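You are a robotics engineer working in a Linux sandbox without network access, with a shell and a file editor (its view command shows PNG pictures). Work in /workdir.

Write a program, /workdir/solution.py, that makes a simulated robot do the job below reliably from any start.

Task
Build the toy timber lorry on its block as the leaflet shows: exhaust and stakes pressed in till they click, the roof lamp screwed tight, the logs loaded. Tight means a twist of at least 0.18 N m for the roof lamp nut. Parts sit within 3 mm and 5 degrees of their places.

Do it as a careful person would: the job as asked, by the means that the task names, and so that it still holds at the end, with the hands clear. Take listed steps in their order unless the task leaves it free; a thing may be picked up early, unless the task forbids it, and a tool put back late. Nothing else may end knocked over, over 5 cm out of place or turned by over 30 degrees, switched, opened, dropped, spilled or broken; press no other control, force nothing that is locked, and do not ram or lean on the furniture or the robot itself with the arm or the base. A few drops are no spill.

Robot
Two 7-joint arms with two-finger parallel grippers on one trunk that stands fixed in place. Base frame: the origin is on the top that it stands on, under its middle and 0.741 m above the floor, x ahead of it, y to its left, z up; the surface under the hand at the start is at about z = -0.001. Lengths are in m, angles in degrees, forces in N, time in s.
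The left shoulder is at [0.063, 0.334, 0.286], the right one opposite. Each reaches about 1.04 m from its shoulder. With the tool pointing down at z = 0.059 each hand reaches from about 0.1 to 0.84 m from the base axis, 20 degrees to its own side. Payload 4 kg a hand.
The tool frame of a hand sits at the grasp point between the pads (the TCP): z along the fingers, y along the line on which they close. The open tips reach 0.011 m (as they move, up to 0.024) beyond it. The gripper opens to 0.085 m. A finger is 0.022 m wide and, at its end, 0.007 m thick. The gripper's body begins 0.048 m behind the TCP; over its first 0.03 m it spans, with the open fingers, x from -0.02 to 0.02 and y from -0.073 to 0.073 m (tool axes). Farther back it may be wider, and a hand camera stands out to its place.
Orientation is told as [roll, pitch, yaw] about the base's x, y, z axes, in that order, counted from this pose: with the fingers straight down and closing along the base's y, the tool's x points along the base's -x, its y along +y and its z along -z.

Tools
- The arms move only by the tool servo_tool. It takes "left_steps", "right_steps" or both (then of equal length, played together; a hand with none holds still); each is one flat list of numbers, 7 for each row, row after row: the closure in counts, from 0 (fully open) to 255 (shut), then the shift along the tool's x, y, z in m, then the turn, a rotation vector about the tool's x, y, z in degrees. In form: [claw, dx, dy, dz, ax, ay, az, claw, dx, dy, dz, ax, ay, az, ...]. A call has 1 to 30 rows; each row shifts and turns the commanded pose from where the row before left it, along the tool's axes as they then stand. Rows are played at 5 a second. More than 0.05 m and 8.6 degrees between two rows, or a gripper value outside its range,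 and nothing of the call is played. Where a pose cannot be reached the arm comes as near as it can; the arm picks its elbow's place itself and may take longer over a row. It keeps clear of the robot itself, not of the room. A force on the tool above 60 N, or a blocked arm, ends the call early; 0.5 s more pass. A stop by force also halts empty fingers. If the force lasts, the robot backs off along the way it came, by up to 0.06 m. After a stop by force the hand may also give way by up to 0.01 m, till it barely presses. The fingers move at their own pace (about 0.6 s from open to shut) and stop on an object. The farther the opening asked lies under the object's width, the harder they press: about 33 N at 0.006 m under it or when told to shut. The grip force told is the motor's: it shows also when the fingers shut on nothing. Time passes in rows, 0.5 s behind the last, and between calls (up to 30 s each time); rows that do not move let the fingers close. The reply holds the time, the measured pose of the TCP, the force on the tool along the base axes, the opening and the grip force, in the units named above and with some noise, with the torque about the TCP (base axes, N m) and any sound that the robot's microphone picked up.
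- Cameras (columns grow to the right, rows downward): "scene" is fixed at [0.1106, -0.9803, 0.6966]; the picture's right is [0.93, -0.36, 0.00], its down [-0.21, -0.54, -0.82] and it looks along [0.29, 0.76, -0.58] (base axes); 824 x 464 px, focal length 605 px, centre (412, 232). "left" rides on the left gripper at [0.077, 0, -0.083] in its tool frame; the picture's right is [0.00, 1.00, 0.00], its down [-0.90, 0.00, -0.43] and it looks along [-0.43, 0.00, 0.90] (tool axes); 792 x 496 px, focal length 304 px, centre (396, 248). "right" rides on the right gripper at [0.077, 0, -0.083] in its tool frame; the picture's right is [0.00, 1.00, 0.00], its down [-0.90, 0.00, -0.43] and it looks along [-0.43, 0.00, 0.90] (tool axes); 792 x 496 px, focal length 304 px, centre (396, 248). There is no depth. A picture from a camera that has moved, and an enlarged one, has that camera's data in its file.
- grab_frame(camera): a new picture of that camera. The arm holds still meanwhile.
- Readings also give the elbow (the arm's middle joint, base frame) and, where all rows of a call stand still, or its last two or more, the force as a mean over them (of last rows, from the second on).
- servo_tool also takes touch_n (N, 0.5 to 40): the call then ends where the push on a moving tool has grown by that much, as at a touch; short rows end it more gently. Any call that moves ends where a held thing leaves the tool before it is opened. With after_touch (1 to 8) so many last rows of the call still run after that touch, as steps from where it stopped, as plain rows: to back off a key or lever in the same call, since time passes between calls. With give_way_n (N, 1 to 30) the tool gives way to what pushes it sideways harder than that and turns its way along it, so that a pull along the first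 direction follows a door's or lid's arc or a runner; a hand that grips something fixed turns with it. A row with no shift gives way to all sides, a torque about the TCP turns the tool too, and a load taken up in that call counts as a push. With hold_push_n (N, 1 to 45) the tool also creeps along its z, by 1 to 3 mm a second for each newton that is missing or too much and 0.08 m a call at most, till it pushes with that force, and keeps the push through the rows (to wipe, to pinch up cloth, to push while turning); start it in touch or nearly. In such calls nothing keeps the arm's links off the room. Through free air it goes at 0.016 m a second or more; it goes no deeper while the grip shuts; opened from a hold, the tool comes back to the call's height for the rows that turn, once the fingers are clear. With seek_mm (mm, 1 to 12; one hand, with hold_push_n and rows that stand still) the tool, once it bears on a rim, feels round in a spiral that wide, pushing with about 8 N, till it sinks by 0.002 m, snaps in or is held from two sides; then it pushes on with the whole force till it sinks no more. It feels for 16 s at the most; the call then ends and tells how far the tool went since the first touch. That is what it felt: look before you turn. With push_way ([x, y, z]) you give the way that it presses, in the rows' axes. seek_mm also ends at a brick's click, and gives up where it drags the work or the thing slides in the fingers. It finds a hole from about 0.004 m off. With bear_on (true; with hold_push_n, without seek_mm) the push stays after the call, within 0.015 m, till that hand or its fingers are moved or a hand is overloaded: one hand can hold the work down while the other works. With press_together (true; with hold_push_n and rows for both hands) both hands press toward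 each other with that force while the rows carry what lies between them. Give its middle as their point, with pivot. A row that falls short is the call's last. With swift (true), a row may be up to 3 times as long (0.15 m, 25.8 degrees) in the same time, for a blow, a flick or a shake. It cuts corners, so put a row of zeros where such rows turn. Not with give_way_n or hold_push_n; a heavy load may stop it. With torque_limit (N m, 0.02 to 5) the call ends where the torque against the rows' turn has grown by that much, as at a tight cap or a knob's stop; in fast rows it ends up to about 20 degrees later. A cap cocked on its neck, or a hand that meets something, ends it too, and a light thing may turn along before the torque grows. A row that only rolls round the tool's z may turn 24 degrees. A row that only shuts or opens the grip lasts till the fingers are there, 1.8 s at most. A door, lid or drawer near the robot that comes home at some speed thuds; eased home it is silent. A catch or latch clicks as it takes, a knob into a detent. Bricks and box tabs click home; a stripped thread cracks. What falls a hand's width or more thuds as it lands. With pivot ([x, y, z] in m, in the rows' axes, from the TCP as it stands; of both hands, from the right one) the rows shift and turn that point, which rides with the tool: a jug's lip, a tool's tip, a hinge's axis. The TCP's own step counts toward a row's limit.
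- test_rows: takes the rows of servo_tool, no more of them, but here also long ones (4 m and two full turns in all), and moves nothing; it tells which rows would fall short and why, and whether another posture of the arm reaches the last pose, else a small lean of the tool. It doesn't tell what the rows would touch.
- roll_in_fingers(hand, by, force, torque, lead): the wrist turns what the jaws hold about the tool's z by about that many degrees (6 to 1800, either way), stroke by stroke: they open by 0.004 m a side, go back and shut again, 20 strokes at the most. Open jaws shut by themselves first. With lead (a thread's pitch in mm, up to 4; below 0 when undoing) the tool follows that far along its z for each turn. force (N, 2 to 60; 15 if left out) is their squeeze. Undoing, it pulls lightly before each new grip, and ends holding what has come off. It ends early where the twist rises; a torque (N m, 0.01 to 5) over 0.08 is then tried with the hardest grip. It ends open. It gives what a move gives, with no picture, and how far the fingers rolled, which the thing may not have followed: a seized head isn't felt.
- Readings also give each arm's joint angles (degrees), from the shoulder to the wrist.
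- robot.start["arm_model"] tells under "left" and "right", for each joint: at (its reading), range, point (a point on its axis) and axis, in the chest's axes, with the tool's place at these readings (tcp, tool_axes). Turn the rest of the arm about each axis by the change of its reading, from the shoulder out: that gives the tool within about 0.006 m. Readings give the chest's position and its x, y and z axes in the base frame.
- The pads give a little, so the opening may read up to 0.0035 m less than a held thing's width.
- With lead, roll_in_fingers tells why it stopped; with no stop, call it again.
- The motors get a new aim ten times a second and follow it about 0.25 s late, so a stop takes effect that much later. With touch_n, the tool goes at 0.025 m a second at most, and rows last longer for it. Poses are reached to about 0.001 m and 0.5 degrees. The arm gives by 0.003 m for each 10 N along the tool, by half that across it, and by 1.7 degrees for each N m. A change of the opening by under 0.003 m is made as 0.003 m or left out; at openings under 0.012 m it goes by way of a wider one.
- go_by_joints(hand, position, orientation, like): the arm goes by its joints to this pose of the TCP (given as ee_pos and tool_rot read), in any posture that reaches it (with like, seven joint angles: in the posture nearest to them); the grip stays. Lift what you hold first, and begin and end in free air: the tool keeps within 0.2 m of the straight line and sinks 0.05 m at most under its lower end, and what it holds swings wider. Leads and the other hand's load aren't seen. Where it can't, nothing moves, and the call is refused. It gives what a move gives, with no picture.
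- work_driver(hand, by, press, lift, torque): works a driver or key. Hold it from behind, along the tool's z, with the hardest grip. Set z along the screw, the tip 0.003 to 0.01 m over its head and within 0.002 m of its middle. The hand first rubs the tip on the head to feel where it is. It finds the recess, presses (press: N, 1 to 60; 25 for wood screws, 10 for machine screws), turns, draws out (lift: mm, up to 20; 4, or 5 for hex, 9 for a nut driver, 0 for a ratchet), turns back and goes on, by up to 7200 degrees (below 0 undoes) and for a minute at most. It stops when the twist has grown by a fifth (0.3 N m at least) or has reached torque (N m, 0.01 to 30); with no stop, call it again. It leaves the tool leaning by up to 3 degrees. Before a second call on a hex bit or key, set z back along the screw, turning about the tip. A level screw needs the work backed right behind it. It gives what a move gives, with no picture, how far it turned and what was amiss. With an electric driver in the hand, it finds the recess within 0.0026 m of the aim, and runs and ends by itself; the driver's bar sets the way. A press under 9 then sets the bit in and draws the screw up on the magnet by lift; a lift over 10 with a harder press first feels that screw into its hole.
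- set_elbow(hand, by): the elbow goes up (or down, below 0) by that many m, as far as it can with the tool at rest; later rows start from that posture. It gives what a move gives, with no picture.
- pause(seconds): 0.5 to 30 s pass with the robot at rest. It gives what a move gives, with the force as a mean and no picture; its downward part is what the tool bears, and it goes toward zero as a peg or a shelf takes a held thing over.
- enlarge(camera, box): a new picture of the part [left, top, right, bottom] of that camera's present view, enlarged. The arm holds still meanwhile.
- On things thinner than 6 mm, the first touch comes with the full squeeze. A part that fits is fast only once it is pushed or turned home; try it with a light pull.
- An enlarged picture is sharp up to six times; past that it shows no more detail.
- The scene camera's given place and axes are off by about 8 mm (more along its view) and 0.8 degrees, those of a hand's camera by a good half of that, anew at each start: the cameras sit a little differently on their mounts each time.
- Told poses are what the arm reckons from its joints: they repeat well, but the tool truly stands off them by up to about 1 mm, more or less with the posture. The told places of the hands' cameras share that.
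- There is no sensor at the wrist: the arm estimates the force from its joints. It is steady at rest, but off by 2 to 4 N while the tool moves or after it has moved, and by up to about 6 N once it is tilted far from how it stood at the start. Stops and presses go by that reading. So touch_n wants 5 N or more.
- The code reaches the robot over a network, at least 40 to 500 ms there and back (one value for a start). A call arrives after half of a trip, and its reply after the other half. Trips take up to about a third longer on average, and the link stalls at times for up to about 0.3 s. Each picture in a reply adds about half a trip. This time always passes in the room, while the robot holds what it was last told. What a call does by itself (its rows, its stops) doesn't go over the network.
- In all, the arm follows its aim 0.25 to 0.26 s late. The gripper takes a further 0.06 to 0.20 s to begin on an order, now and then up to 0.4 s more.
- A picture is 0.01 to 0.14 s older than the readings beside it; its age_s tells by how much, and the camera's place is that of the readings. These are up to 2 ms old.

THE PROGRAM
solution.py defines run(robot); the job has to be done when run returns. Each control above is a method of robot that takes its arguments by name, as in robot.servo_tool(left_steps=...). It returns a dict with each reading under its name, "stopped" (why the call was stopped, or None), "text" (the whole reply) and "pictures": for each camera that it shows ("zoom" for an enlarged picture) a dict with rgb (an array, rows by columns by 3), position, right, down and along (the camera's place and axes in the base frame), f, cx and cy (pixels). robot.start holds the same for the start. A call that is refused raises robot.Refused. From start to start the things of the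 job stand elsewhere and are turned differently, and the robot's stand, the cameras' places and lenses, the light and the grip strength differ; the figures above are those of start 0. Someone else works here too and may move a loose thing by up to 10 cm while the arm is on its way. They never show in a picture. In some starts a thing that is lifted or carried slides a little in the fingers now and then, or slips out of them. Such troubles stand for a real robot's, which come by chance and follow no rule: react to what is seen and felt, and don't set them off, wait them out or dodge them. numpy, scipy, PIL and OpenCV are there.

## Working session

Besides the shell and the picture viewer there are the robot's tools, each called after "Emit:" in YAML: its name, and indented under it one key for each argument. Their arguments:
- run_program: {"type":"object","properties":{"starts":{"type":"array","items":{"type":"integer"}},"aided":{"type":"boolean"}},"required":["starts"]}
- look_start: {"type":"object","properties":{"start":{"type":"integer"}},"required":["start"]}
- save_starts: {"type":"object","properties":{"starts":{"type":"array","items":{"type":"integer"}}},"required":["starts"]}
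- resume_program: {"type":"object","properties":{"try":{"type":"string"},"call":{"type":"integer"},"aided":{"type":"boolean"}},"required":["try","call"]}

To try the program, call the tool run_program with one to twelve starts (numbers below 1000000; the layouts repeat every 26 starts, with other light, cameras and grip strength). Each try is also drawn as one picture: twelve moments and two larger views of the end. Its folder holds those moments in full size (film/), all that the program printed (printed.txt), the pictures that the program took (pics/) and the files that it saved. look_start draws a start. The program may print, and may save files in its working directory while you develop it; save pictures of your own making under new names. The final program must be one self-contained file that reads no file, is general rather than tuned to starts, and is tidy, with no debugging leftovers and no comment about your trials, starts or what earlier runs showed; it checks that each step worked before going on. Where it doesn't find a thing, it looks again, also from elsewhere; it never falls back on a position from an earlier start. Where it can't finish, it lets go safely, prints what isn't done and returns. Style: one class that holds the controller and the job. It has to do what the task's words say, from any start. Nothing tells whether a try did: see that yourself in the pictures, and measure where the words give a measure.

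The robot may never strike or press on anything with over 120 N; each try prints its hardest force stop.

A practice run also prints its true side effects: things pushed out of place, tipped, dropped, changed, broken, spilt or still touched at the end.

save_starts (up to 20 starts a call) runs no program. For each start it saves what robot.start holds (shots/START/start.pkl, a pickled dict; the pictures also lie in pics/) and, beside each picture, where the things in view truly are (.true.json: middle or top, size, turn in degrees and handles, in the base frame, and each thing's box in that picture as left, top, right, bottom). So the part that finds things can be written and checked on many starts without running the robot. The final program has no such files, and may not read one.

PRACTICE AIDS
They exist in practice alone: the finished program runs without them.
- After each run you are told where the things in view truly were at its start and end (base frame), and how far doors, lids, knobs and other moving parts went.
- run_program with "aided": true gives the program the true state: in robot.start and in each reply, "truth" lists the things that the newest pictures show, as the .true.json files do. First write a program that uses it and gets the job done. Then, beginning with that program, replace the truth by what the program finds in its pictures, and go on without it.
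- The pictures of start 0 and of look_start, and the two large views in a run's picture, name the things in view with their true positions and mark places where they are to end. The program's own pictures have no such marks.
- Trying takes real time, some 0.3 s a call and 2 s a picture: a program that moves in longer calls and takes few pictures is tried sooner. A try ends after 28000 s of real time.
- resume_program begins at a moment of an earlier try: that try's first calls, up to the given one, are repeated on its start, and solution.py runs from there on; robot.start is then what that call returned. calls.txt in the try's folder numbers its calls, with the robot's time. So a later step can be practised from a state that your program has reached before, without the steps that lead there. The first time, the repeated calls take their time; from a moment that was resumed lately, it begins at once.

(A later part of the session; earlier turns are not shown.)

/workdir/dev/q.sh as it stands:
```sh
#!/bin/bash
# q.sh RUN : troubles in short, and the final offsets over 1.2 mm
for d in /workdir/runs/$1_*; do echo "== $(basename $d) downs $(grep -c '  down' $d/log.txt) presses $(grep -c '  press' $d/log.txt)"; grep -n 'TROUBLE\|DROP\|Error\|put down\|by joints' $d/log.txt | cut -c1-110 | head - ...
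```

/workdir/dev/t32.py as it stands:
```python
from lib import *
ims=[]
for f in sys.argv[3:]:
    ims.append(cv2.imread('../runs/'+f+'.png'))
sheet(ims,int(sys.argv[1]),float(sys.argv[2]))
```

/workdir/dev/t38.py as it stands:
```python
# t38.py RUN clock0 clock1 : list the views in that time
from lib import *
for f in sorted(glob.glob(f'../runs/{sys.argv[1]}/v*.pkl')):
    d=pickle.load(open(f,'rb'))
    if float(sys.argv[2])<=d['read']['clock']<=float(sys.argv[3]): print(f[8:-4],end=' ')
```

Emit:
run_program:
  starts: [42,27,29,31,33,35]
  aided: true

```text
start 42: the program ran to its end; ended at 1793 s after 870 calls; force stops 0; side effects: none; picture: runs/027_start42/film.png
truly, at the start (base frame, m): building block middle [0.34, -0.074, 0.026], turned -90.0 degrees; lorry underframe middle [0.482, -0.07, 0.056], turned 96.0 degrees; lorry wheel set middle [0.126, 0.202, 0.019], turned 137.0 degrees; lorry wheel set middle [0.354, 0.119, 0.029], turned 117.0 degrees; lorry wheel set middle [0.388, 0.333, 0.024], turned 180.0 degrees; lorry deck middle [0.161, -0.048, 0.013], turned -80.0 degrees; lorry bonnet middle [0.257, 0.37, 0.016], turned -167.0 degrees; lorry cab middle [0.348, 0.216, 0.033], turned -41.0 degrees; toy log middle [0.173, -0.302, 0.004], turned 88.0 degrees; toy log middle [0.252, -0.465, 0.014], turned -138.0 degrees; toy log middle [0.465, -0.415, 0.014], turned 152.0 degrees; roof lamp nut middle [0.671, 0.143, 0.008], turned -164.0 degrees; yellow log stake middle [0.259, -0.259, 0.033], turned -90.0 degrees; yellow log stake middle [0.258, -0.303, 0.033], turned -90.0 degrees; yellow log stake middle [0.258, -0.347, 0.033], turned -90.0 degrees; yellow log stake middle [0.258, -0.391, 0.033], turned -90.0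 degrees
truly, at the end (base frame, m): building block middle [0.34, -0.075, 0.026], turned -90.0 degrees; lorry underframe middle [0.34, -0.075, 0.086], turned -90.0 degrees; lorry wheel set middle [0.339, -0.105, 0.051], turned 90.0 degrees; lorry wheel set middle [0.34, -0.003, 0.051], turned 90.0 degrees; lorry wheel set middle [0.34, -0.157, 0.051], turned -90.0 degrees; lorry deck middle [0.339, -0.075, 0.069], turned -90.0 degrees; lorry bonnet middle [0.34, 0.022, 0.084], turned -90.0 degrees; lorry cab middle [0.34, -0.03, 0.097], turned -91.0 degrees; toy log middle [0.339, -0.131, 0.092], turned 90.0 degrees; toy log middle [0.33, -0.132, 0.078], turned -91.0 degrees; toy log middle [0.348, -0.132, 0.078], turned 90.0 degrees; roof lamp nut middle [0.34, -0.025, 0.136], turned 31.0 degrees; yellow log stake middle [0.362, -0.095, 0.085], turned 122.0 degrees; yellow log stake middle [0.316, -0.095, 0.085], turned -119.0 degrees; yellow log stake middle [0.362, -0.169, 0.085], turned 31.0 degrees; yellow log stake middle [0.316, -0.169, 0.085], turned 159.0 degrees
The lorry is built and loaded.

start 27: the program ran to its end; ended at 1528 s after 815 calls; force stops 0; side effects: none; picture: runs/027_start27/film.png
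truly, at the start (base frame, m): building block middle [0.375, -0.015, 0.022], turned 92.0 degrees; lorry underframe middle [0.507, 0.066, 0.052], turned -101.0 degrees; lorry wheel set middle [0.184, 0.208, 0.016], turned -96.0 degrees; lorry wheel set middle [0.386, 0.308, 0.026], turned -6.0 degrees; lorry deck middle [0.256, 0.028, 0.013], turned -97.0 degrees; lorry bonnet middle [0.616, 0.347, 0.007], turned -111.0 degrees; lorry cab middle [0.357, 0.449, 0.028], turned 76.0 degrees; toy log middle [0.361, -0.368, 0.011], turned 33.0 degrees; toy log middle [0.157, -0.138, 0.001], turned 70.0 degrees; toy log middle [0.48, -0.309, 0.011], turned 113.0 degrees; roof lamp nut middle [0.478, 0.268, 0.015], turned -139.0 degrees; yellow log stake middle [0.262, -0.159, 0.03], turned -97.0 degrees; yellow log stake middle [0.257, -0.203, 0.03], turned -97.0 degrees; yellow log stake middle [0.252, -0.247, 0.03], turned -97.0 degrees; yellow log stake middle [0.247, -0.29, 0.03], turned -97.0 degrees; exhaust stack middle [0.533, 0.298, 0.043], turned -97.0 degrees
truly, at the end (base frame, m): building block middle [0.375, -0.015, 0.022], turned 92.0 degrees; lorry underframe middle [0.375, -0.015, 0.082], turned 91.0 degrees; lorry wheel set middle [0.376, -0.087, 0.048], turned 91.0 degrees; lorry wheel set middle [0.374, 0.016, 0.048], turned -89.0 degrees; lorry wheel set middle [0.373, 0.067, 0.048], turned -89.0 degrees; lorry deck middle [0.375, -0.015, 0.065], turned 91.0 degrees; lorry bonnet middle [0.377, -0.111, 0.081], turned 91.0 degrees; lorry cab middle [0.376, -0.06, 0.094], turned 91.0 degrees; toy log middle [0.374, 0.042, 0.089], turned 91.0 degrees; toy log middle [0.365, 0.041, 0.075], turned -89.0 degrees; toy log middle [0.382, 0.043, 0.075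], turned 91.0 degrees; roof lamp nut middle [0.377, -0.065, 0.133], turned -28.0 degrees; yellow log stake middle [0.352, 0.005, 0.082], turned 21.0 degrees; yellow log stake middle [0.398, 0.006, 0.082], turned 39.0 degrees; yellow log stake middle [0.35, 0.079, 0.082], turned 11.0 degrees; yellow log stake middle [0.396, 0.08, 0.082], turned -48.0 degrees
The lorry is built and loaded.

start 29: the program ran to its end; ended at 1722 s after 875 calls; force stops 0; side effects: none; picture: runs/027_start29/film.png
truly, at the start (base frame, m): building block middle [0.355, 0.157, 0.024], turned -101.0 degrees; lorry underframe middle [0.473, 0.135, 0.054], turned -101.0 degrees; lorry wheel set middle [0.402, 0.336, 0.027], turned 97.0 degrees; lorry wheel set middle [0.443, 0.447, 0.027], turned 178.0 degrees; lorry wheel set middle [0.624, 0.415, 0.017], turned -37.0 degrees; lorry deck middle [0.25, 0.178, 0.015], turned -101.0 degrees; lorry bonnet middle [0.23, 0.413, 0.014], turned -2.0 degrees; lorry cab middle [0.537, 0.507, 0.031], turned -28.0 degrees; toy log middle [0.466, -0.105, 0.012], turned 78.0 degrees; toy log middle [0.348, -0.036, 0.012], turned -119.0 degrees; toy log middle [0.159, -0.16, 0.012], turned -72.0 degrees; roof lamp nut middle [0.321, 0.478, 0.016], turned -135.0 degrees; yellow log stake middle [0.241, -0.009, 0.031], turned -101.0 degrees; yellow log stake middle [0.233, -0.052, 0.031], turned -101.0 degrees; yellow log stake middle [0.225, -0.096, 0.031], turned -101.0 degrees; yellow log stake middle [0.217, -0.139, 0.031], turned -101.0 degrees
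truly, at the end (base frame, m): building block middle [0.355, 0.157, 0.024], turned -101.0 degrees; lorry underframe middle [0.355, 0.157, 0.084], turned -101.0 degrees; lorry wheel set middle [0.368, 0.228, 0.049], turned 80.0 degrees; lorry wheel set middle [0.349, 0.127, 0.049], turned -100.0 degrees; lorry wheel set middle [0.341, 0.076, 0.049], turned -100.0 degrees; lorry deck middle [0.355, 0.156, 0.067], turned -101.0 degrees; lorry bonnet middle [0.373, 0.251, 0.082], turned -101.0 degrees; lorry cab middle [0.363, 0.201, 0.095], turned -101.0 degrees; toy log middle [0.336, 0.101, 0.077], turned 79.0 degrees; toy log middle [0.353, 0.099, 0.076], turned 80.0 degrees; toy log middle [0.345, 0.101, 0.09], turned -101.0 degrees; roof lamp nut middle [0.364, 0.206, 0.134], turned 108.0 degrees; yellow log stake middle [0.374, 0.133, 0.083], turned 159.0 degrees; yellow log stake middle [0.329, 0.141, 0.083], turned 132.0 degrees; yellow log stake middle [0.36, 0.06, 0.083], turned -63.0 degrees; yellow log stake middle [0.315, 0.068, 0.083], turned 19.0 degrees
The lorry is built and loaded.

start 31: the program ran to its end; ended at 2728 s after 1760 calls; force stops 0; side effects: none; picture: runs/027_start31/film.png
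truly, at the start (base frame, m): building block middle [0.313, 0.008, 0.029], turned -90.0 degrees; lorry underframe middle [0.454, 0.102, 0.059], turned 102.0 degrees; lorry wheel set middle [0.064, 0.228, 0.023], turned 144.0 degrees; lorry wheel set middle [0.35, 0.196, 0.033], turned 153.0 degrees; lorry wheel set middle [0.2, 0.435, 0.028], turned 154.0 degrees; lorry deck middle [0.146, -0.12, 0.017], turned 91.0 degrees; lorry bonnet middle [0.352, 0.394, 0.024], turned 124.0 degrees; lorry cab middle [0.599, 0.278, 0.027], turned 151.0 degrees; toy log middle [0.346, -0.37, 0.018], turned 57.0 degrees; toy log middle [0.467, -0.22, 0.018], turned 74.0 degrees; roof lamp nut middle [0.285, 0.44, 0.017], turned 23.0 degrees; yellow log stake middle [0.232, -0.177, 0.037], turned -90.0 degrees; yellow log stake middle [0.232, -0.221, 0.037], turned -90.0 degrees; yellow log stake middle [0.232, -0.265, 0.037], turned -90.0 degrees; yellow log stake middle [0.232, -0.309, 0.037], turned -90.0 degrees; exhaust stack middle [0.45, 0.308, 0.05], turned -90.0 degrees
truly, at the end (base frame, m): building block middle [0.314, 0.009, 0.029], turned -90.0 degrees; lorry underframe middle [0.315, 0.01, 0.089], turned -90.0 degrees; lorry wheel set middle [0.314, -0.02, 0.054], turned 90.0 degrees; lorry wheel set middle [0.315, 0.082, 0.054], turned 90.0 degrees; lorry wheel set middle [0.314, -0.073, 0.054], turned 90.0 degrees; lorry deck middle [0.315, 0.01, 0.072], turned -91.0 degrees; lorry bonnet middle [0.417, 0.181, 0.032], turned -180.0 degrees; lorry cab middle [0.599, 0.278, 0.027], turned 151.0 degrees; toy log middle [0.173, -0.371, 0.018], turned 91.0 degrees; toy log middle [0.349, -0.369, 0.018], turned 57.0 degrees; toy log middle [0.475, -0.22, 0.018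], turned 75.0 degrees; roof lamp nut middle [0.286, 0.44, 0.017], turned 23.0 degrees; exhaust stack middle [0.334, 0.019, 0.102], turned -69.0 degrees
Not done: bonnet (the bonnet slipped out), cab, nut, stake, stake, stake, stake, log, log, log

start 33: the program ran to its end; ended at 1616 s after 802 calls; force stops 0; side effects: none; picture: runs/027_start33/film.png
truly, at the start (base frame, m): building block middle [0.539, -0.094, 0.023], turned 166.0 degrees; lorry underframe middle [0.517, 0.011, 0.053], turned -10.0 degrees; lorry wheel set middle [0.163, -0.23, 0.022], turned -32.0 degrees; lorry wheel set middle [0.139, 0.061, 0.027], turned 10.0 degrees; lorry wheel set middle [0.072, -0.173, 0.022], turned -37.0 degrees; lorry deck middle [0.461, -0.295, 0.01], turned 3.0 degrees; lorry bonnet middle [0.253, -0.004, 0.018], turned -112.0 degrees; lorry cab middle [0.168, -0.047, 0.031], turned 99.0 degrees; toy log middle [0.731, -0.386, 0.002], turned -144.0 degrees; toy log middle [0.865, -0.129, 0.012], turned -51.0 degrees; toy log middle [0.753, -0.12, 0.012], turned 78.0 degrees; roof lamp nut middle [0.103, -0.034, 0.016], turned 77.0 degrees; yellow log stake middle [0.663, -0.219, 0.031], turned -10.0 degrees; yellow log stake middle [0.707, -0.227, 0.031], turned -10.0 degrees; yellow log stake middle [0.75, -0.235, 0.031], turned -10.0 degrees; yellow log stake middle [0.793, -0.243, 0.031], turned -10.0 degrees
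truly, at the end (base frame, m): building block middle [0.539, -0.094, 0.023], turned 166.0 degrees; lorry underframe middle [0.539, -0.094, 0.083], turned 166.0 degrees; lorry wheel set middle [0.46, -0.074, 0.049], turned 166.0 degrees; lorry wheel set middle [0.609, -0.111, 0.049], turned -14.0 degrees; lorry wheel set middle [0.51, -0.086, 0.049], turned 166.0 degrees; lorry deck middle [0.539, -0.094, 0.066], turned 166.0 degrees; lorry bonnet middle [0.633, -0.118, 0.082], turned 166.0 degrees; lorry cab middle [0.583, -0.105, 0.095], turned 166.0 degrees; toy log middle [0.484, -0.08, 0.09], turned -14.0 degrees; toy log middle [0.486, -0.072, 0.076], turned -14.0 degrees; toy log middle [0.482, -0.088, 0.076], turned -14.0 degrees; roof lamp nut middle [0.587, -0.106, 0.134], turned -13.0 degrees; yellow log stake middle [0.514, -0.111, 0.083], turned 117.0 degrees; yellow log stake middle [0.526, -0.067, 0.083], turned 101.0 degrees; yellow log stake middle [0.442, -0.093, 0.083], turned -142.0 degrees; yellow log stake middle [0.454, -0.048, 0.083], turned 46.0 degrees
The lorry is built and loaded.

start 35: the program ran to its end; ended at 3349 s after 2301 calls; force stops 0; side effects: none; picture: runs/027_start35/film.png
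truly, at the start (base frame, m): building block middle [0.349, 0.085, 0.022], turned -100.0 degrees; lorry underframe middle [0.444, 0.001, 0.052], turned -104.0 degrees; lorry wheel set middle [0.485, 0.153, 0.026], turned 84.0 degrees; lorry wheel set middle [0.661, 0.384, 0.016], turned -132.0 degrees; lorry wheel set middle [0.236, 0.451, 0.021], turned 82.0 degrees; lorry deck middle [0.171, 0.063, 0.009], turned -100.0 degrees; lorry bonnet middle [0.461, 0.444, 0.017], turned -68.0 degrees; lorry cab middle [0.44, 0.328, 0.03], turned -39.0 degrees; toy log middle [0.106, -0.129, 0.001], turned 70.0 degrees; toy log middle [0.252, -0.305, 0.011], turned 57.0 degrees; toy log middle [0.372, -0.208, 0.011], turned -106.0 degrees; roof lamp nut middle [0.482, 0.241, 0.015], turned -7.0 degrees; yellow log stake middle [0.237, -0.082, 0.03], turned -100.0 degrees; yellow log stake middle [0.229, -0.125, 0.03], turned -100.0 degrees; yellow log stake middle [0.221, -0.169, 0.03], turned -100.0 degrees; yellow log stake middle [0.213, -0.212, 0.03], turned -100.0 degrees
truly, at the end (base frame, m): building block middle [0.35, 0.087, 0.022], turned -101.0 degrees; lorry underframe middle [0.35, 0.087, 0.082], turned -101.0 degrees; lorry wheel set middle [0.362, 0.158, 0.048], turned 79.0 degrees; lorry wheel set middle [0.335, 0.006, 0.048], turned 79.0 degrees; lorry wheel set middle [0.344, 0.057, 0.048], turned 79.0 degrees; lorry deck middle [0.35, 0.088, 0.065], turned -101.0 degrees; lorry bonnet middle [0.447, -0.002, 0.017], turned 19.0 degrees; lorry cab middle [0.44, 0.328, 0.03], turned -39.0 degrees; toy log middle [0.106, -0.129, 0.001], turned 70.0 degrees; toy log middle [0.252, -0.305, 0.011], turned 57.0 degrees; toy log middle [0.372, -0.208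, 0.011], turned -106.0 degrees; roof lamp nut middle [0.479, 0.246, 0.015], turned -10.0 degrees; yellow log stake middle [0.237, -0.082, 0.03], turned -100.0 degrees; yellow log stake middle [0.229, -0.125, 0.03], turned -100.0 degrees; yellow log stake middle [0.221, -0.169, 0.03], turned -100.0 degrees; yellow log stake middle [0.213, -0.212, 0.03], turned -100.0 degrees
Not done: bonnet (the bonnet does not go into its seat), cab, nut, stake, stake, stake, stake, log, log, log
```

```bash
cd /workdir/dev; ./q.sh 027 14 | grep -v 'SITS\|DROPPED\|slipped out'
```

```text
== 027_start27 downs 59 presses 1
1:[0 0s c0] WILL DROP [10, 13, 15]
305:[538 1055s c59] FORCED DROP stake (278.4 -172.2 54.5 | 0.0 -0.1 178.8)
380:[669 1242s c66] FORCED DROP log (291.9 -94.5 140.6 | 0.2 0.3 79.5)
428:[763 1424s c107] FORCED DROP log (454.5 -50.0 148.0 | -2.1 0.4 -96.4)
== 027_start29 downs 35 presses 0
1:[0 0s c0] WILL DROP [6, 10, 14]
140:[260 479s c41] TROUBLE the bonnet is not where it was 
148:[286 546s c43] FORCED DROP bonnet (295.3 334.9 96.8 | 0.5 1.3 99.2)
166:[325 617s c53] put down at (429.2 4.9 25.4 | -146.5 -90.0 -74.3) tool (439.7 -4.3 45.1 | -180.0 -0.0 49.2)
181:[364 702s c58] put down at (440.6 0.9 3.5 | 0.0 0.0 -70.8) tool (445.5 -13.1 33.1 | -180.0 45.0 -70.8)
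244:[493 928s c72] put down at (441.6 5.6 3.5 | -0.0 -0.0 109.2) tool (443.1 1.3 34.7 | -180.0 15.0 -70.8)
302:[601 1275s c86] FORCED DROP stake (347.2 69.4 103.0 | 0.0 -0.4 -120.6)
402:[777 1541s c102] FORCED DROP log (458.9 -89.4 63.2 | 0.3 0.2 -114.5)
== 027_start31 downs 281 presses 0
1:[0 0s c0] WILL DROP [2, 10]
73:[134 274s c34] FORCED DROP wheel set (197.9 95.6 117.6 | -3.5 6.3 -70.7)
132:[265 512s c43] TROUBLE the fingers have not got the deck 
137:[275 526s c45] TROUBLE the deck is not where it was 
149:[310 606s c49] put down at (431.5 1.4 8.6 | -0.0 0.0 -90.2) tool (431.4 -25.8 32.9 | 180.0 0.0 -90.2)
212:[428 807s c57] put down at (431.4 -13.2 30.5 | -48.8 -90.0 -41.4) tool (431.4 -14.0 45.6 | 180.0 45.0 -90.
227:[460 867s c62] put down at (412.1 196.0 8.6 | -0.0 0.0 -60.2) tool (421.6 179.4 33.9 | -180.0 -60.0 119.8)
332:[634 1120s c65] TROUBLE the bonnet does not go into its seat 
333:[636 1122s c67] put down at (431.5 1.0 8.6 | -0.0 0.0 -90.2) tool (431.5 1.5 39.6 | 179.9 -1.4 -90.2)
438:[806 1362s c70] TROUBLE the bonnet does not go into its seat 
== 027_start33 downs 28 presses 1
1:[0 0s c0] WILL DROP [0, 5, 10]
38:[65 184s c33] FORCED DROP underframe (514.0 -71.8 70.9 | -0.1 -0.4 81.6)
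67:[133 302s c42] fly by joints left (663.3 -31.8 186.8 | -179.8 -0.2 165.9) (624.8 -77.8 109.7 | -180.0 -0.1 
68:[134 302s c42] TROUBLE it found no way there; nothing moved 
69:[136 305s c42] put down at (354.9 -1.8 26.3 | -0.0 30.0 169.6) tool (341.0 -37.6 61.3 | -179.7 -0.0 -10.1)
141:[295 583s c51] FORCED DROP exhaust (267.1 71.4 53.7 | 0.0 0.1 11.5)
219:[445 828s c73] put down at (379.0 19.2 3.3 | 0.0 0.0 -90.3) tool (379.1 25.1 34.1 | 180.0 15.0 89.7)
276:[551 1175s c84] FORCED DROP stake (702.0 -216.5 50.2 | 0.3 0.1 -173.4)
== 027_start35 downs 427 presses 0
1:[0 0s c0] WILL DROP [3, 10]
84:[163 327s c36] FORCED DROP wheel set (612.6 241.7 167.8 | 0.2 -0.2 15.1)
117:[229 436s c42] TROUBLE the fingers have not got the deck 
129:[250 475s c46] TROUBLE the fingers have not got the deck 
194:[378 721s c61] put down at (419.3 -94.4 24.1 | -75.5 -90.0 -55.0) tool (418.2 -95.7 39.0 | -180.0 -45.0 49
299:[549 964s c64] TROUBLE the bonnet does not go into its seat 
300:[551 966s c66] put down at (448.7 -1.4 2.1 | 0.0 -0.0 79.5) tool (451.5 13.9 31.2 | -179.7 43.9 79.9)
405:[725 1209s c69] TROUBLE the bonnet does not go into its seat 
406:[727 1212s c71] put down at (448.8 -0.9 2.1 | -0.0 0.0 -100.5) tool (448.8 -1.0 33.6 | 179.9 -1.4 -100.5)
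511:[898 1447s c74] TROUBLE the bonnet does not go into its seat 
512:[900 1449s c75] put down at (448.5 -1.1 2.1 | 0.0 0.0 -10.5) tool (448.4 -1.0 32.9 | 179.9 -1.3 -10.5)
617:[1071 1682s c78] TROUBLE the bonnet does not go into its seat 
== 027_start42 downs 29 presses 0
1:[0 0s c0] WILL DROP [6, 10, 15]
142:[266 488s c40] FORCED DROP bonnet (312.8 221.8 90.7 | -16.9 5.8 49.2)
160:[311 574s c48] TROUBLE the fingers have not got the bonnet 
165:[325 603s c50] TROUBLE the bonnet is not where it was 
177:[356 674s c54] put down at (446.3 93.6 27.4 | -135.4 -90.0 75.0) tool (447.0 92.3 36.3 | -180.0 -60.0 119.
279:[547 1174s c69] FORCED DROP stake (301.0 -258.1 63.5 | -0.1 0.0 99.2)
408:[785 1644s c133] TROUBLE the fingers do not get down to the log 
416:[797 1667s c137] TROUBLE the fingers do not get down to the log 
423:[813 1696s c142] FORCED DROP log (216.8 -243.3 98.4 | 0.1 0.0 88.4)
```

```bash
cd /workdir/dev; for s in 31 35; do awk '/STEP bonnet/{p=1} p' ../runs/027_start$s/log.txt | grep 'refit\|put down\|gripped' | head -13 | cut -c1-215; grep 'found bonnet' ../runs/027_start$s/log.txt | head -1; echo; done; cat src/30_fit.py
```

```text
[402 754s c53] refit bonnet (352.0 395.4 36.5 | 180.0 -0.0 -55.6) share 0.81 rating 0.87 [(75, 916), (100, 997), (55, 1072), (55, 1123), (69, 1191)] err [ 0.5  0.8 -1.4] yaw 0 tilt 0
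[405 759s c53] refit bonnet (351.8 395.7 36.5 | -180.0 -0.0 -55.5) share 0.80 rating 1.05 [(72, 74)] err [ 0.2  1.  -1.4] yaw 1 tilt 0
[409 766s c54] refit bonnet (351.9 394.3 36.4 | -180.0 -0.0 -55.6) share 0.80 rating 1.05 [(123, 238)] err [ 0.4 -0.3 -1.5] yaw 0 tilt 0
[416 787s c55] refit bonnet (352.1 395.2 36.5 | -180.0 -0.0 -55.7) share 0.78 rating 1.03 [(69, 96)] err [ 0.5  0.6 -1.4] yaw 0 tilt 0
[420 794s c56] refit bonnet (352.2 394.8 36.6 | -180.0 -0.0 -55.5) share 0.80 rating 1.05 [(127, 147)] err [ 0.6  0.1 -1.3] yaw 0 tilt 0
[424 802s c56] gripped bonnet width 44.1 of 43.9 off (-0.2 0.2 0.4 | 0.1 0.3 -0.1) 41.6
[428 807s c57] put down at (431.4 -13.2 30.5 | -48.8 -90.0 -41.4) tool (431.4 -14.0 45.6 | 180.0 45.0 -90.2)
[441 837s c58] refit bonnet (431.1 -14.2 30.6 | 163.7 -90.0 106.3) share 0.77 rating 1.02 [(65, 154)] err [-0.9 -0.3 -0.6] yaw -143 tilt 90
[444 844s c58] refit bonnet (432.5 -14.3 30.8 | -4.0 -90.0 -86.0) share 0.79 rating 1.04 [(132, 399)] err [ 0.5 -0.4 -0.4] yaw 25 tilt 90
[448 850s c60] refit bonnet (431.5 -14.8 30.8 | 94.8 -90.0 175.0) share 0.81 rating 1.06 [(66, 192)] err [-0.4 -0.9 -0.4] yaw -74 tilt 90
[452 854s c60] refit bonnet (431.8 -14.8 31.1 | 80.7 -90.0 -170.8) share 0.83 rating 1.08 [(132, 315)] err [-0.1 -1.  -0.2] yaw -60 tilt 90
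[456 862s c60] gripped bonnet width 44.1 of 43.9 off (0.2 0.2 -0.7 | -0.3 0.4 -0.2) 41.9
[460 867s c62] put down at (412.1 196.0 8.6 | -0.0 0.0 -60.2) tool (421.6 179.4 33.9 | -180.0 -60.0 119.8)
[40 102s c15] found bonnet (351.2 395.2 8.0 | 0.9 0.0 34.7) True err [-0.   1.4 -2.1] yaw 91 tilt 0

[356 682s c57] refit bonnet (461.3 442.7 29.6 | 180.0 -0.0 112.4) share 0.76 rating 0.79 [(54, 2060), (81, 2144), (44, 2242), (34, 2223), (34, 2248)] err [-0.  -0.6 -1.3] yaw 0 tilt 0
[359 690s c57] refit bonnet (462.0 443.4 30.1 | -180.0 -0.0 112.4) share 0.80 rating 1.05 [(74, 79)] err [ 0.7  0.1 -0.8] yaw 0 tilt 0
[362 696s c57] refit bonnet (461.0 443.8 29.9 | 180.0 0.0 112.4) share 0.81 rating 1.01 [(128, 1925)] err [-0.3  0.5 -1. ] yaw 0 tilt 0
[366 705s c59] refit bonnet (462.1 443.2 30.6 | 180.0 0.0 112.5) share 0.78 rating 1.03 [(69, 173)] err [ 0.8 -0.1 -0.3] yaw 0 tilt 0
[370 709s c59] refit bonnet (461.7 443.1 30.8 | 180.0 0.0 112.4) share 0.77 rating 1.02 [(125, 347)] err [ 0.4 -0.2 -0.1] yaw 0 tilt 0
[374 716s c59] gripped bonnet width 43.9 of 43.9 off (-0.6 0.2 -0.2 | 0.1 0.0 0.2) 30.5
[378 721s c61] put down at (419.3 -94.4 24.1 | -75.5 -90.0 -55.0) tool (418.2 -95.7 39.0 | -180.0 -45.0 49.5)
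[392 754s c62] refit bonnet (418.4 -94.5 24.1 | -91.2 -90.0 -38.7) share 0.82 rating 1.07 [(69, 191)] err [-0.7 -0.8 -0.1] yaw 108 tilt 90
[396 760s c62] refit bonnet (418.5 -93.8 24.6 | -5.0 -90.0 -125.0) share 0.81 rating 0.97 [(118, 824)] err [-0.5 -0.2  0.4] yaw 22 tilt 90
[400 767s c62] gripped bonnet width 43.9 of 43.9 off (0.5 0.2 -0.6 | 0.1 0.3 -0.1) 30.5
[551 966s c66] put down at (448.7 -1.4 2.1 | 0.0 -0.0 79.5) tool (451.5 13.9 31.2 | -179.7 43.9 79.9)
[568 1001s c67] refit bonnet (449.8 0.0 2.9 | 0.0 -0.0 80.0) share 0.92 rating 1.17 [(75, 10)] err [ 0.9  0.8 -0.2] yaw -0 tilt 180
[572 1005s c67] refit bonnet (449.6 -0.2 3.0 | 0.0 -0.0 79.9) share 0.89 rating 1.14 [(142, 95)] err [ 0.7  0.6 -0.1] yaw -0 tilt 180
[44 126s c16] found bonnet (461.0 443.0 4.6 | 0.0 -0.1 22.6) True err [ 0.7 -0.7  1.5] yaw -89 tilt 0



# ---------------------------------------------------------------- fitting shapes to pictures

def camera_of(picture):
    return pose_of(Rotation.from_matrix(np.c_[picture["right"], picture["down"], picture["along"]]).as_matrix(),
                   picture["position"])


def make_view(picture, camera, covers=()):
    """A picture with its camera's pose, its gradients and the (shape, pose) pairs that cover part of it."""
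    rgb = np.asarray(picture["rgb"], np.float32)
    soft = cv2.GaussianBlur(rgb, (0, 0), 0.8)
    level = cv2.GaussianBlur(rgb, (0, 0), 2.5).mean(axis=2) + 40
    slopes = [cv2.Sobel(soft, cv2.CV_32F, dx, 1 - dx, scale=1 / 8) for dx in (1, 0)]
    grain = 1.5 * np.median(np.linalg.norm(slopes[0][::3, ::3], axis=2) / level[::3, ::3])
    return SimpleNamespace(rgb=soft, slopes=slopes, level=level, grain=max(grain, 0.003), camera=camera,
                           f=float(picture["f"]), middle=np.array([picture["cx"], picture["cy"]], float) - 0.5,
                           limit=np.array(rgb.shape[1::-1]) - 1, covers=list(covers), gaps=None)


def project(view, points):
    """Pixels and depths of points."""
    local = (points - view.camera[:3, 3]) @ view.camera[:3, :3]
    depth = np.maximum(local[..., 2], 1e-4)
    return local[..., :2] / depth[..., None] * view.f + view.middle, depth


def rays_through(view, pixels):
    flat = (np.asarray(pixels, float) - view.middle) / view.f
    return np.concatenate([flat, np.ones_like(flat[..., :1])], axis=-1) @ view.camera[:3, :3].T


def on_level(view, pixels, height):
    """The points at a given height that the pixels show."""
    rays = rays_through(view, pixels)
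    return view.camera[:3, 3] + rays * ((height - view.camera[2, 3]) / np.minimum(rays[..., 2:], -1e-3))


def sample(image, pixels):
    pixels = pixels.astype(np.float32)
    return cv2.remap(image, pixels[..., 0], pixels[..., 1], cv2.INTER_LINEAR, borderMode=cv2.BORDER_CONSTANT)


def colours_at(view, points):
    column, row = np.clip(np.round(project(view, points)[0]), 0, view.limit).astype(int).T
    return view.rgb[row, column].swapaxes(0, -2)


def in_sight(view, points, others=()):
    """Which points lie in the picture and behind nothing that is known."""
    pixels, depth = project(view, points)
    seen = (depth > 0.02) & (pixels > 2).all(axis=1) & (pixels < view.limit - 2).all(axis=1)
    eye = view.camera[:3, 3]
    for shape, pose in view.covers + list(others):
        index = np.flatnonzero(seen)
        rays = points[index] - eye
        centre = apply(pose, shape.centre) - eye
        close = np.linalg.norm(np.cross(unit(rays), centre), axis=1) < shape.size
        if close.any():
            hit = cast(shape, apply(inverse(pose), eye), rays[close] @ pose[:3, :3], -0.1 * MM)[0]
            seen[index[close][hit < 1]] = False
    return seen


def edge_samples(view, shape, pose, others=(), most=500):
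    """The visible edge samples of a shape: own points, pixels, normals in the picture and metres per pixel."""
    own, along = outline(shape, apply(inverse(pose), view.camera[:3, 3]), 4 * most)
    keep = np.flatnonzero(in_sight(view, apply(pose, own), others))
    keep = keep[evenly(len(keep), most)]
    own, along = own[keep], along[keep]
    pixels, depth = project(view, apply(pose, own))
    tangent = project(view, apply(pose, own + along * 0.1 * MM))[0] - pixels
    keep = np.linalg.norm(tangent, axis=1) * depth / view.f > 0.025 * MM
    return own[keep], pixels[keep], unit(tangent[keep])[:, ::-1] * (1, -1), depth[keep] / view.f


def edges_across(view, pixels, normals, span):
    """The picture's edges along each normal: their offsets in pixels and their strengths from 0 to 1."""
    steps = np.arange(-span - 1, span + 2)
    tangents = normals[:, ::-1] * (1, -1)
    grid = pixels[:, None] + steps[:, None] * normals[:, None]
    gx, gy = (sum(sample(slope, grid + side * tangents[:, None]) for side in (-2, 0, 2)) / 3 for slope in view.slopes)
    nx, ny = normals.T[:, :, None, None].astype(np.float32)
    across, aside = np.linalg.norm(gx * nx + gy * ny, axis=2), np.linalg.norm(gx * ny - gy * nx, axis=2)
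    before, here, after = across[:, :-2], across[:, 1:-1], across[:, 2:]
    contrast = np.maximum(across - 1.5 * aside, 0)[:, 1:-1] / (sample(view.level, grid)[:, 1:-1] + 1e-3)
    contrast = np.maximum(contrast - view.grain, 0)
    strength = contrast / (contrast + 0.02) * ((here > before) & (here >= after))
    places = steps[1:-1] + np.clip((after - before) / (2 * (2 * here - before - after) + 1e-6), -0.5, 0.5)
    best = np.argsort(-strength, axis=1)[:, :5]
    return np.take_along_axis(places, best, axis=1), np.take_along_axis(strength, best, axis=1)


def pull_of_edges(view, found, pose, blur):
    """How the picture's edges pull on the samples: points, directions, distances, weights and agreement."""
    own, pixels, normals, scale, offsets, strengths = found
    points = apply(pose, own)
    now, depth = project(view, points)
    gaps = (offsets - ((now - pixels) * normals).sum(axis=1, keepdims=True)) * scale[:, None]
    width = np.maximum(blur, 0.8 * scale)
    votes = strengths * np.exp(-0.5 * (gaps / width[:, None]) ** 2)
    total = votes.sum(axis=1)
    gap = (votes ** 2 * gaps).sum(axis=1) / ((votes ** 2).sum(axis=1) + 1e-12)
    way = np.c_[normals, -(normals * (now - view.middle)).sum(axis=1) / view.f] @ view.camera[:3, :3].T
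    return points, way, gap, total / (total + 0.3) / width ** 2, votes.max(axis=1)


def gather_edges(view, shape, pose, reach, others=()):
    own, pixels, normals, scale = edge_samples(view, shape, pose, others)
    if len(own) < 4:
        return None
    span = int(np.clip(reach / np.median(scale), 3, 70))
    return (own, pixels, normals, scale) + edges_across(view, pixels, normals, span)


def fit(shape, pose, views, spread, others=(), reach=4 * MM, axes=None):
    """Fits a shape's pose to the edges in the views; tells what share of its edges agree, and how many more than half.

    spread is how far the pose may change: three shifts (m) and three turns (degrees) in the given axes.
    A log is also tried slid along itself, since its end shows two like edges close together.
    """
    slides = (0, -3 * MM, 3 * MM) if shape is SHAPES["log"] else (0,)
    return max((fit_from(shape, pose @ shift(slide), views, spread, others, reach, axes) for slide in slides),
               key=lambda found: found.support)


def fit_from(shape, anchor, views, spread, others, reach, axes):
    pose = anchor
    basis = np.kron(np.eye(2), np.eye(3) if axes is None else axes[:3, :3])
    prior = basis @ np.diag(np.r_[spread[:3], np.radians(spread[3:])] ** -2.0) @ basis.T
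    size = 6 + 3 * len(views)
    slack = np.zeros((len(views), 3))
    slack_prior = np.repeat([(0.5 * MM) ** -2] * (len(views) - 1) + [(0.05 * MM) ** -2], 3)
    agreement = [np.zeros(1)]
    while reach > 0.45 * MM:
        found = [gather_edges(view, shape, shift(*s) @ pose, reach, others) for view, s in zip(views, slack)]
        for blur in reach * np.array([0.5, 0.4, 0.3, 0.25]):
            matrix, vector, agreement = np.zeros((size, size)), np.zeros(size), [np.zeros(1)]
            matrix[:6, :6], vector[:6] = prior, -prior @ difference(pose, anchor)
            matrix[6:, 6:], vector[6:] = np.diag(slack_prior), -slack_prior * slack.ravel()
            for i, view in enumerate(views):
                if found[i] is not None:
                    points, way, gap, weight, votes = pull_of_edges(view, found[i], shift(*slack[i]) @ pose, blur)
                    rows = np.zeros((len(gap), size))
                    rows[:, :3] = rows[:, 6 + 3 * i:9 + 3 * i] = way
                    rows[:, 3:6] = np.cross(points - pose[:3, 3], way)
                    matrix += rows.T @ (rows * weight[:, None])
                    vector += rows.T @ (weight * gap)
                    agreement.append(pull_of_edges(view, found[i], shift(*slack[i]) @ pose, 0.3 * MM)[4])
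            step = np.linalg.solve(matrix, vector)
            pose, slack = nudged(pose, step[:6]), slack + step[6:].reshape(-1, 3)
        reach /= 2
    agreement = np.minimum(2 * np.concatenate(agreement), 1)
    return SimpleNamespace(pose=pose, share=agreement.sum() / max(len(agreement), 20), support=(agreement - 0.5).sum())


def edge_gaps(view):
    """For each of eight directions of the normal, every pixel's distance to the nearest edge of that direction."""
    if view.gaps is None:
        gx, gy = view.slopes
        xx, xy, yy = (cv2.GaussianBlur((a * b).sum(axis=2), (0, 0), 0.7) for a, b in ((gx, gx), (gx, gy), (gy, gy)))
        way = np.arctan2(2 * xy, xx - yy) / 2
        contrast = np.sqrt(np.hypot(xx - yy, 2 * xy)) / view.level * 1e4
        least = (view.grain + 0.006) * 1e4
        edges = cv2.Canny((contrast * np.cos(way)).astype(np.int16), (contrast * np.sin(way)).astype(np.int16),
                          least, 2 * least, L2gradient=True) > 0
        aligned = [edges & (np.abs(np.cos(way - k * np.pi / 8)) > 0.94) for k in range(8)]
        view.gaps = np.stack([cv2.distanceTransform(np.uint8(~a), cv2.DIST_L2, 3).clip(0, 60) for a in aligned])
        view.gaps = np.uint8(view.gaps * 4)
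    return view.gaps


def match(shape, pose, shifts, views, slack, others=(), most=80):
    """For each shift of the pose, the share of the shape's edges that lie within the slack of an edge in the views."""
    total, count = np.zeros(len(shifts)), 0
    for view in views:
        own, _, normals, scale = edge_samples(view, shape, pose, others, most)
        way = np.round(np.arctan2(normals[:, 1], normals[:, 0]) * 8 / np.pi).astype(int) % 8
        pixels = np.clip(np.round(project(view, apply(pose, own) + shifts[:, None])[0]), 0, view.limit).astype(int)
        gaps = edge_gaps(view)[way, pixels[..., 1], pixels[..., 0]] * (scale / 4)
        total, count = total + np.maximum(1 - (gaps / (slack + scale)) ** 2, 0).sum(axis=1), count + len(own)
    return total / max(count, most / 4)
```

```bash
cd /workdir/dev; grep -n -A14 'def red_misfit\|def hues_at\|def rating\|def note_backdrop\|def paint_' src/50_board.py | cut -d- -f2- | cut -c1-170; python t32.py 3 0.55 $(python t38.py 027_start31 750 770) $(python t38.py 027_start35 680 700); python t38.py 027_start31 750 770; python t38.py 027_start35 680 700
```

```text
57:def hues_at(view, points):
    return np.log(colours_at(view, points) + 3) @ HUES


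61:def note_backdrop(view, board, others):
    """Notes in the view the hues of the board's green and of the table."""
    spots = square(0.6, 0.012)
    beyond = (np.abs(spots[:, :2]) - BOARD_SIZE / 2).max(axis=1)
    spots = apply(board, spots)
    seen = in_sight(view, spots, others)
    mat, table = (hues_at(view, spots[seen & part]) for part in (beyond < -0.01, (beyond > 0.02) & (beyond < 0.2)))
    usual = np.array([0.6, 0.27, 0.15])
    view.table = np.median(table, axis=0) if len(table) > 30 else None
    if len(mat) > 30:
        view.mat = np.median(mat[mat[:, 1] <= np.percentile(mat[:, 1], 40)], axis=0)
    else:
        view.mat = (np.median(np.log(view.rgb[::8, ::8] + 3), axis=(0, 1)) @ HUES if view.table is None else view.table) - usual
    view.table = view.mat + usual if view.table is None else view.table

-
172:def rating(shape, found, views, others):
    """Rates a fit by edges and colours together. Edges that run on beyond the ends of a log belong to something else."""
    value = found.share + 0.5 * min(colouring(shape, found.pose, views, others), 0.5)
    if shape is SHAPES["log"]:
        here, *slid = match(shape, found.pose, np.outer((0, -0.025, 0.025), found.pose[:3, 0]), views, 0.5 * MM, others)
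        value -= 3 * max(np.mean(slid) / (here + 1e-6) - 0.77, 0)
    return value


181:def red_misfit(shape, pose, views, others):
    """The area in square mm over which the views show red where the shape has none, or none where it has."""
    misfit = 0.0
    for view in views if "red" in shape.paint else []:
        points, paints, area = painted(view, shape, pose, others, 48, 0.0)
        red = hues_at(view, points)[:, 1] - view.mat[1] > 0.45
        misfit += ((red != (paints == "red")) & (paints != "hole")).sum() * area / MM ** 2
    return misfit


def showing(views, shape, pose, most=3):
    """The views that show the shape best."""
    shown = [(in_sight(view, apply(pose, shape.box)).mean() * (1 + 0.2 * view.f / project(view, pose[:3, 3])[1] * MM), i)
             for i, view in enumerate(views)]
    return [views[i] for share, i in sorted(shown, reverse=True)[:most] if share > 0.3]
027_start31/v059 027_start31/v060 027_start31/v061 027_start35/v056 027_start35/v057 027_start35/v058 
```

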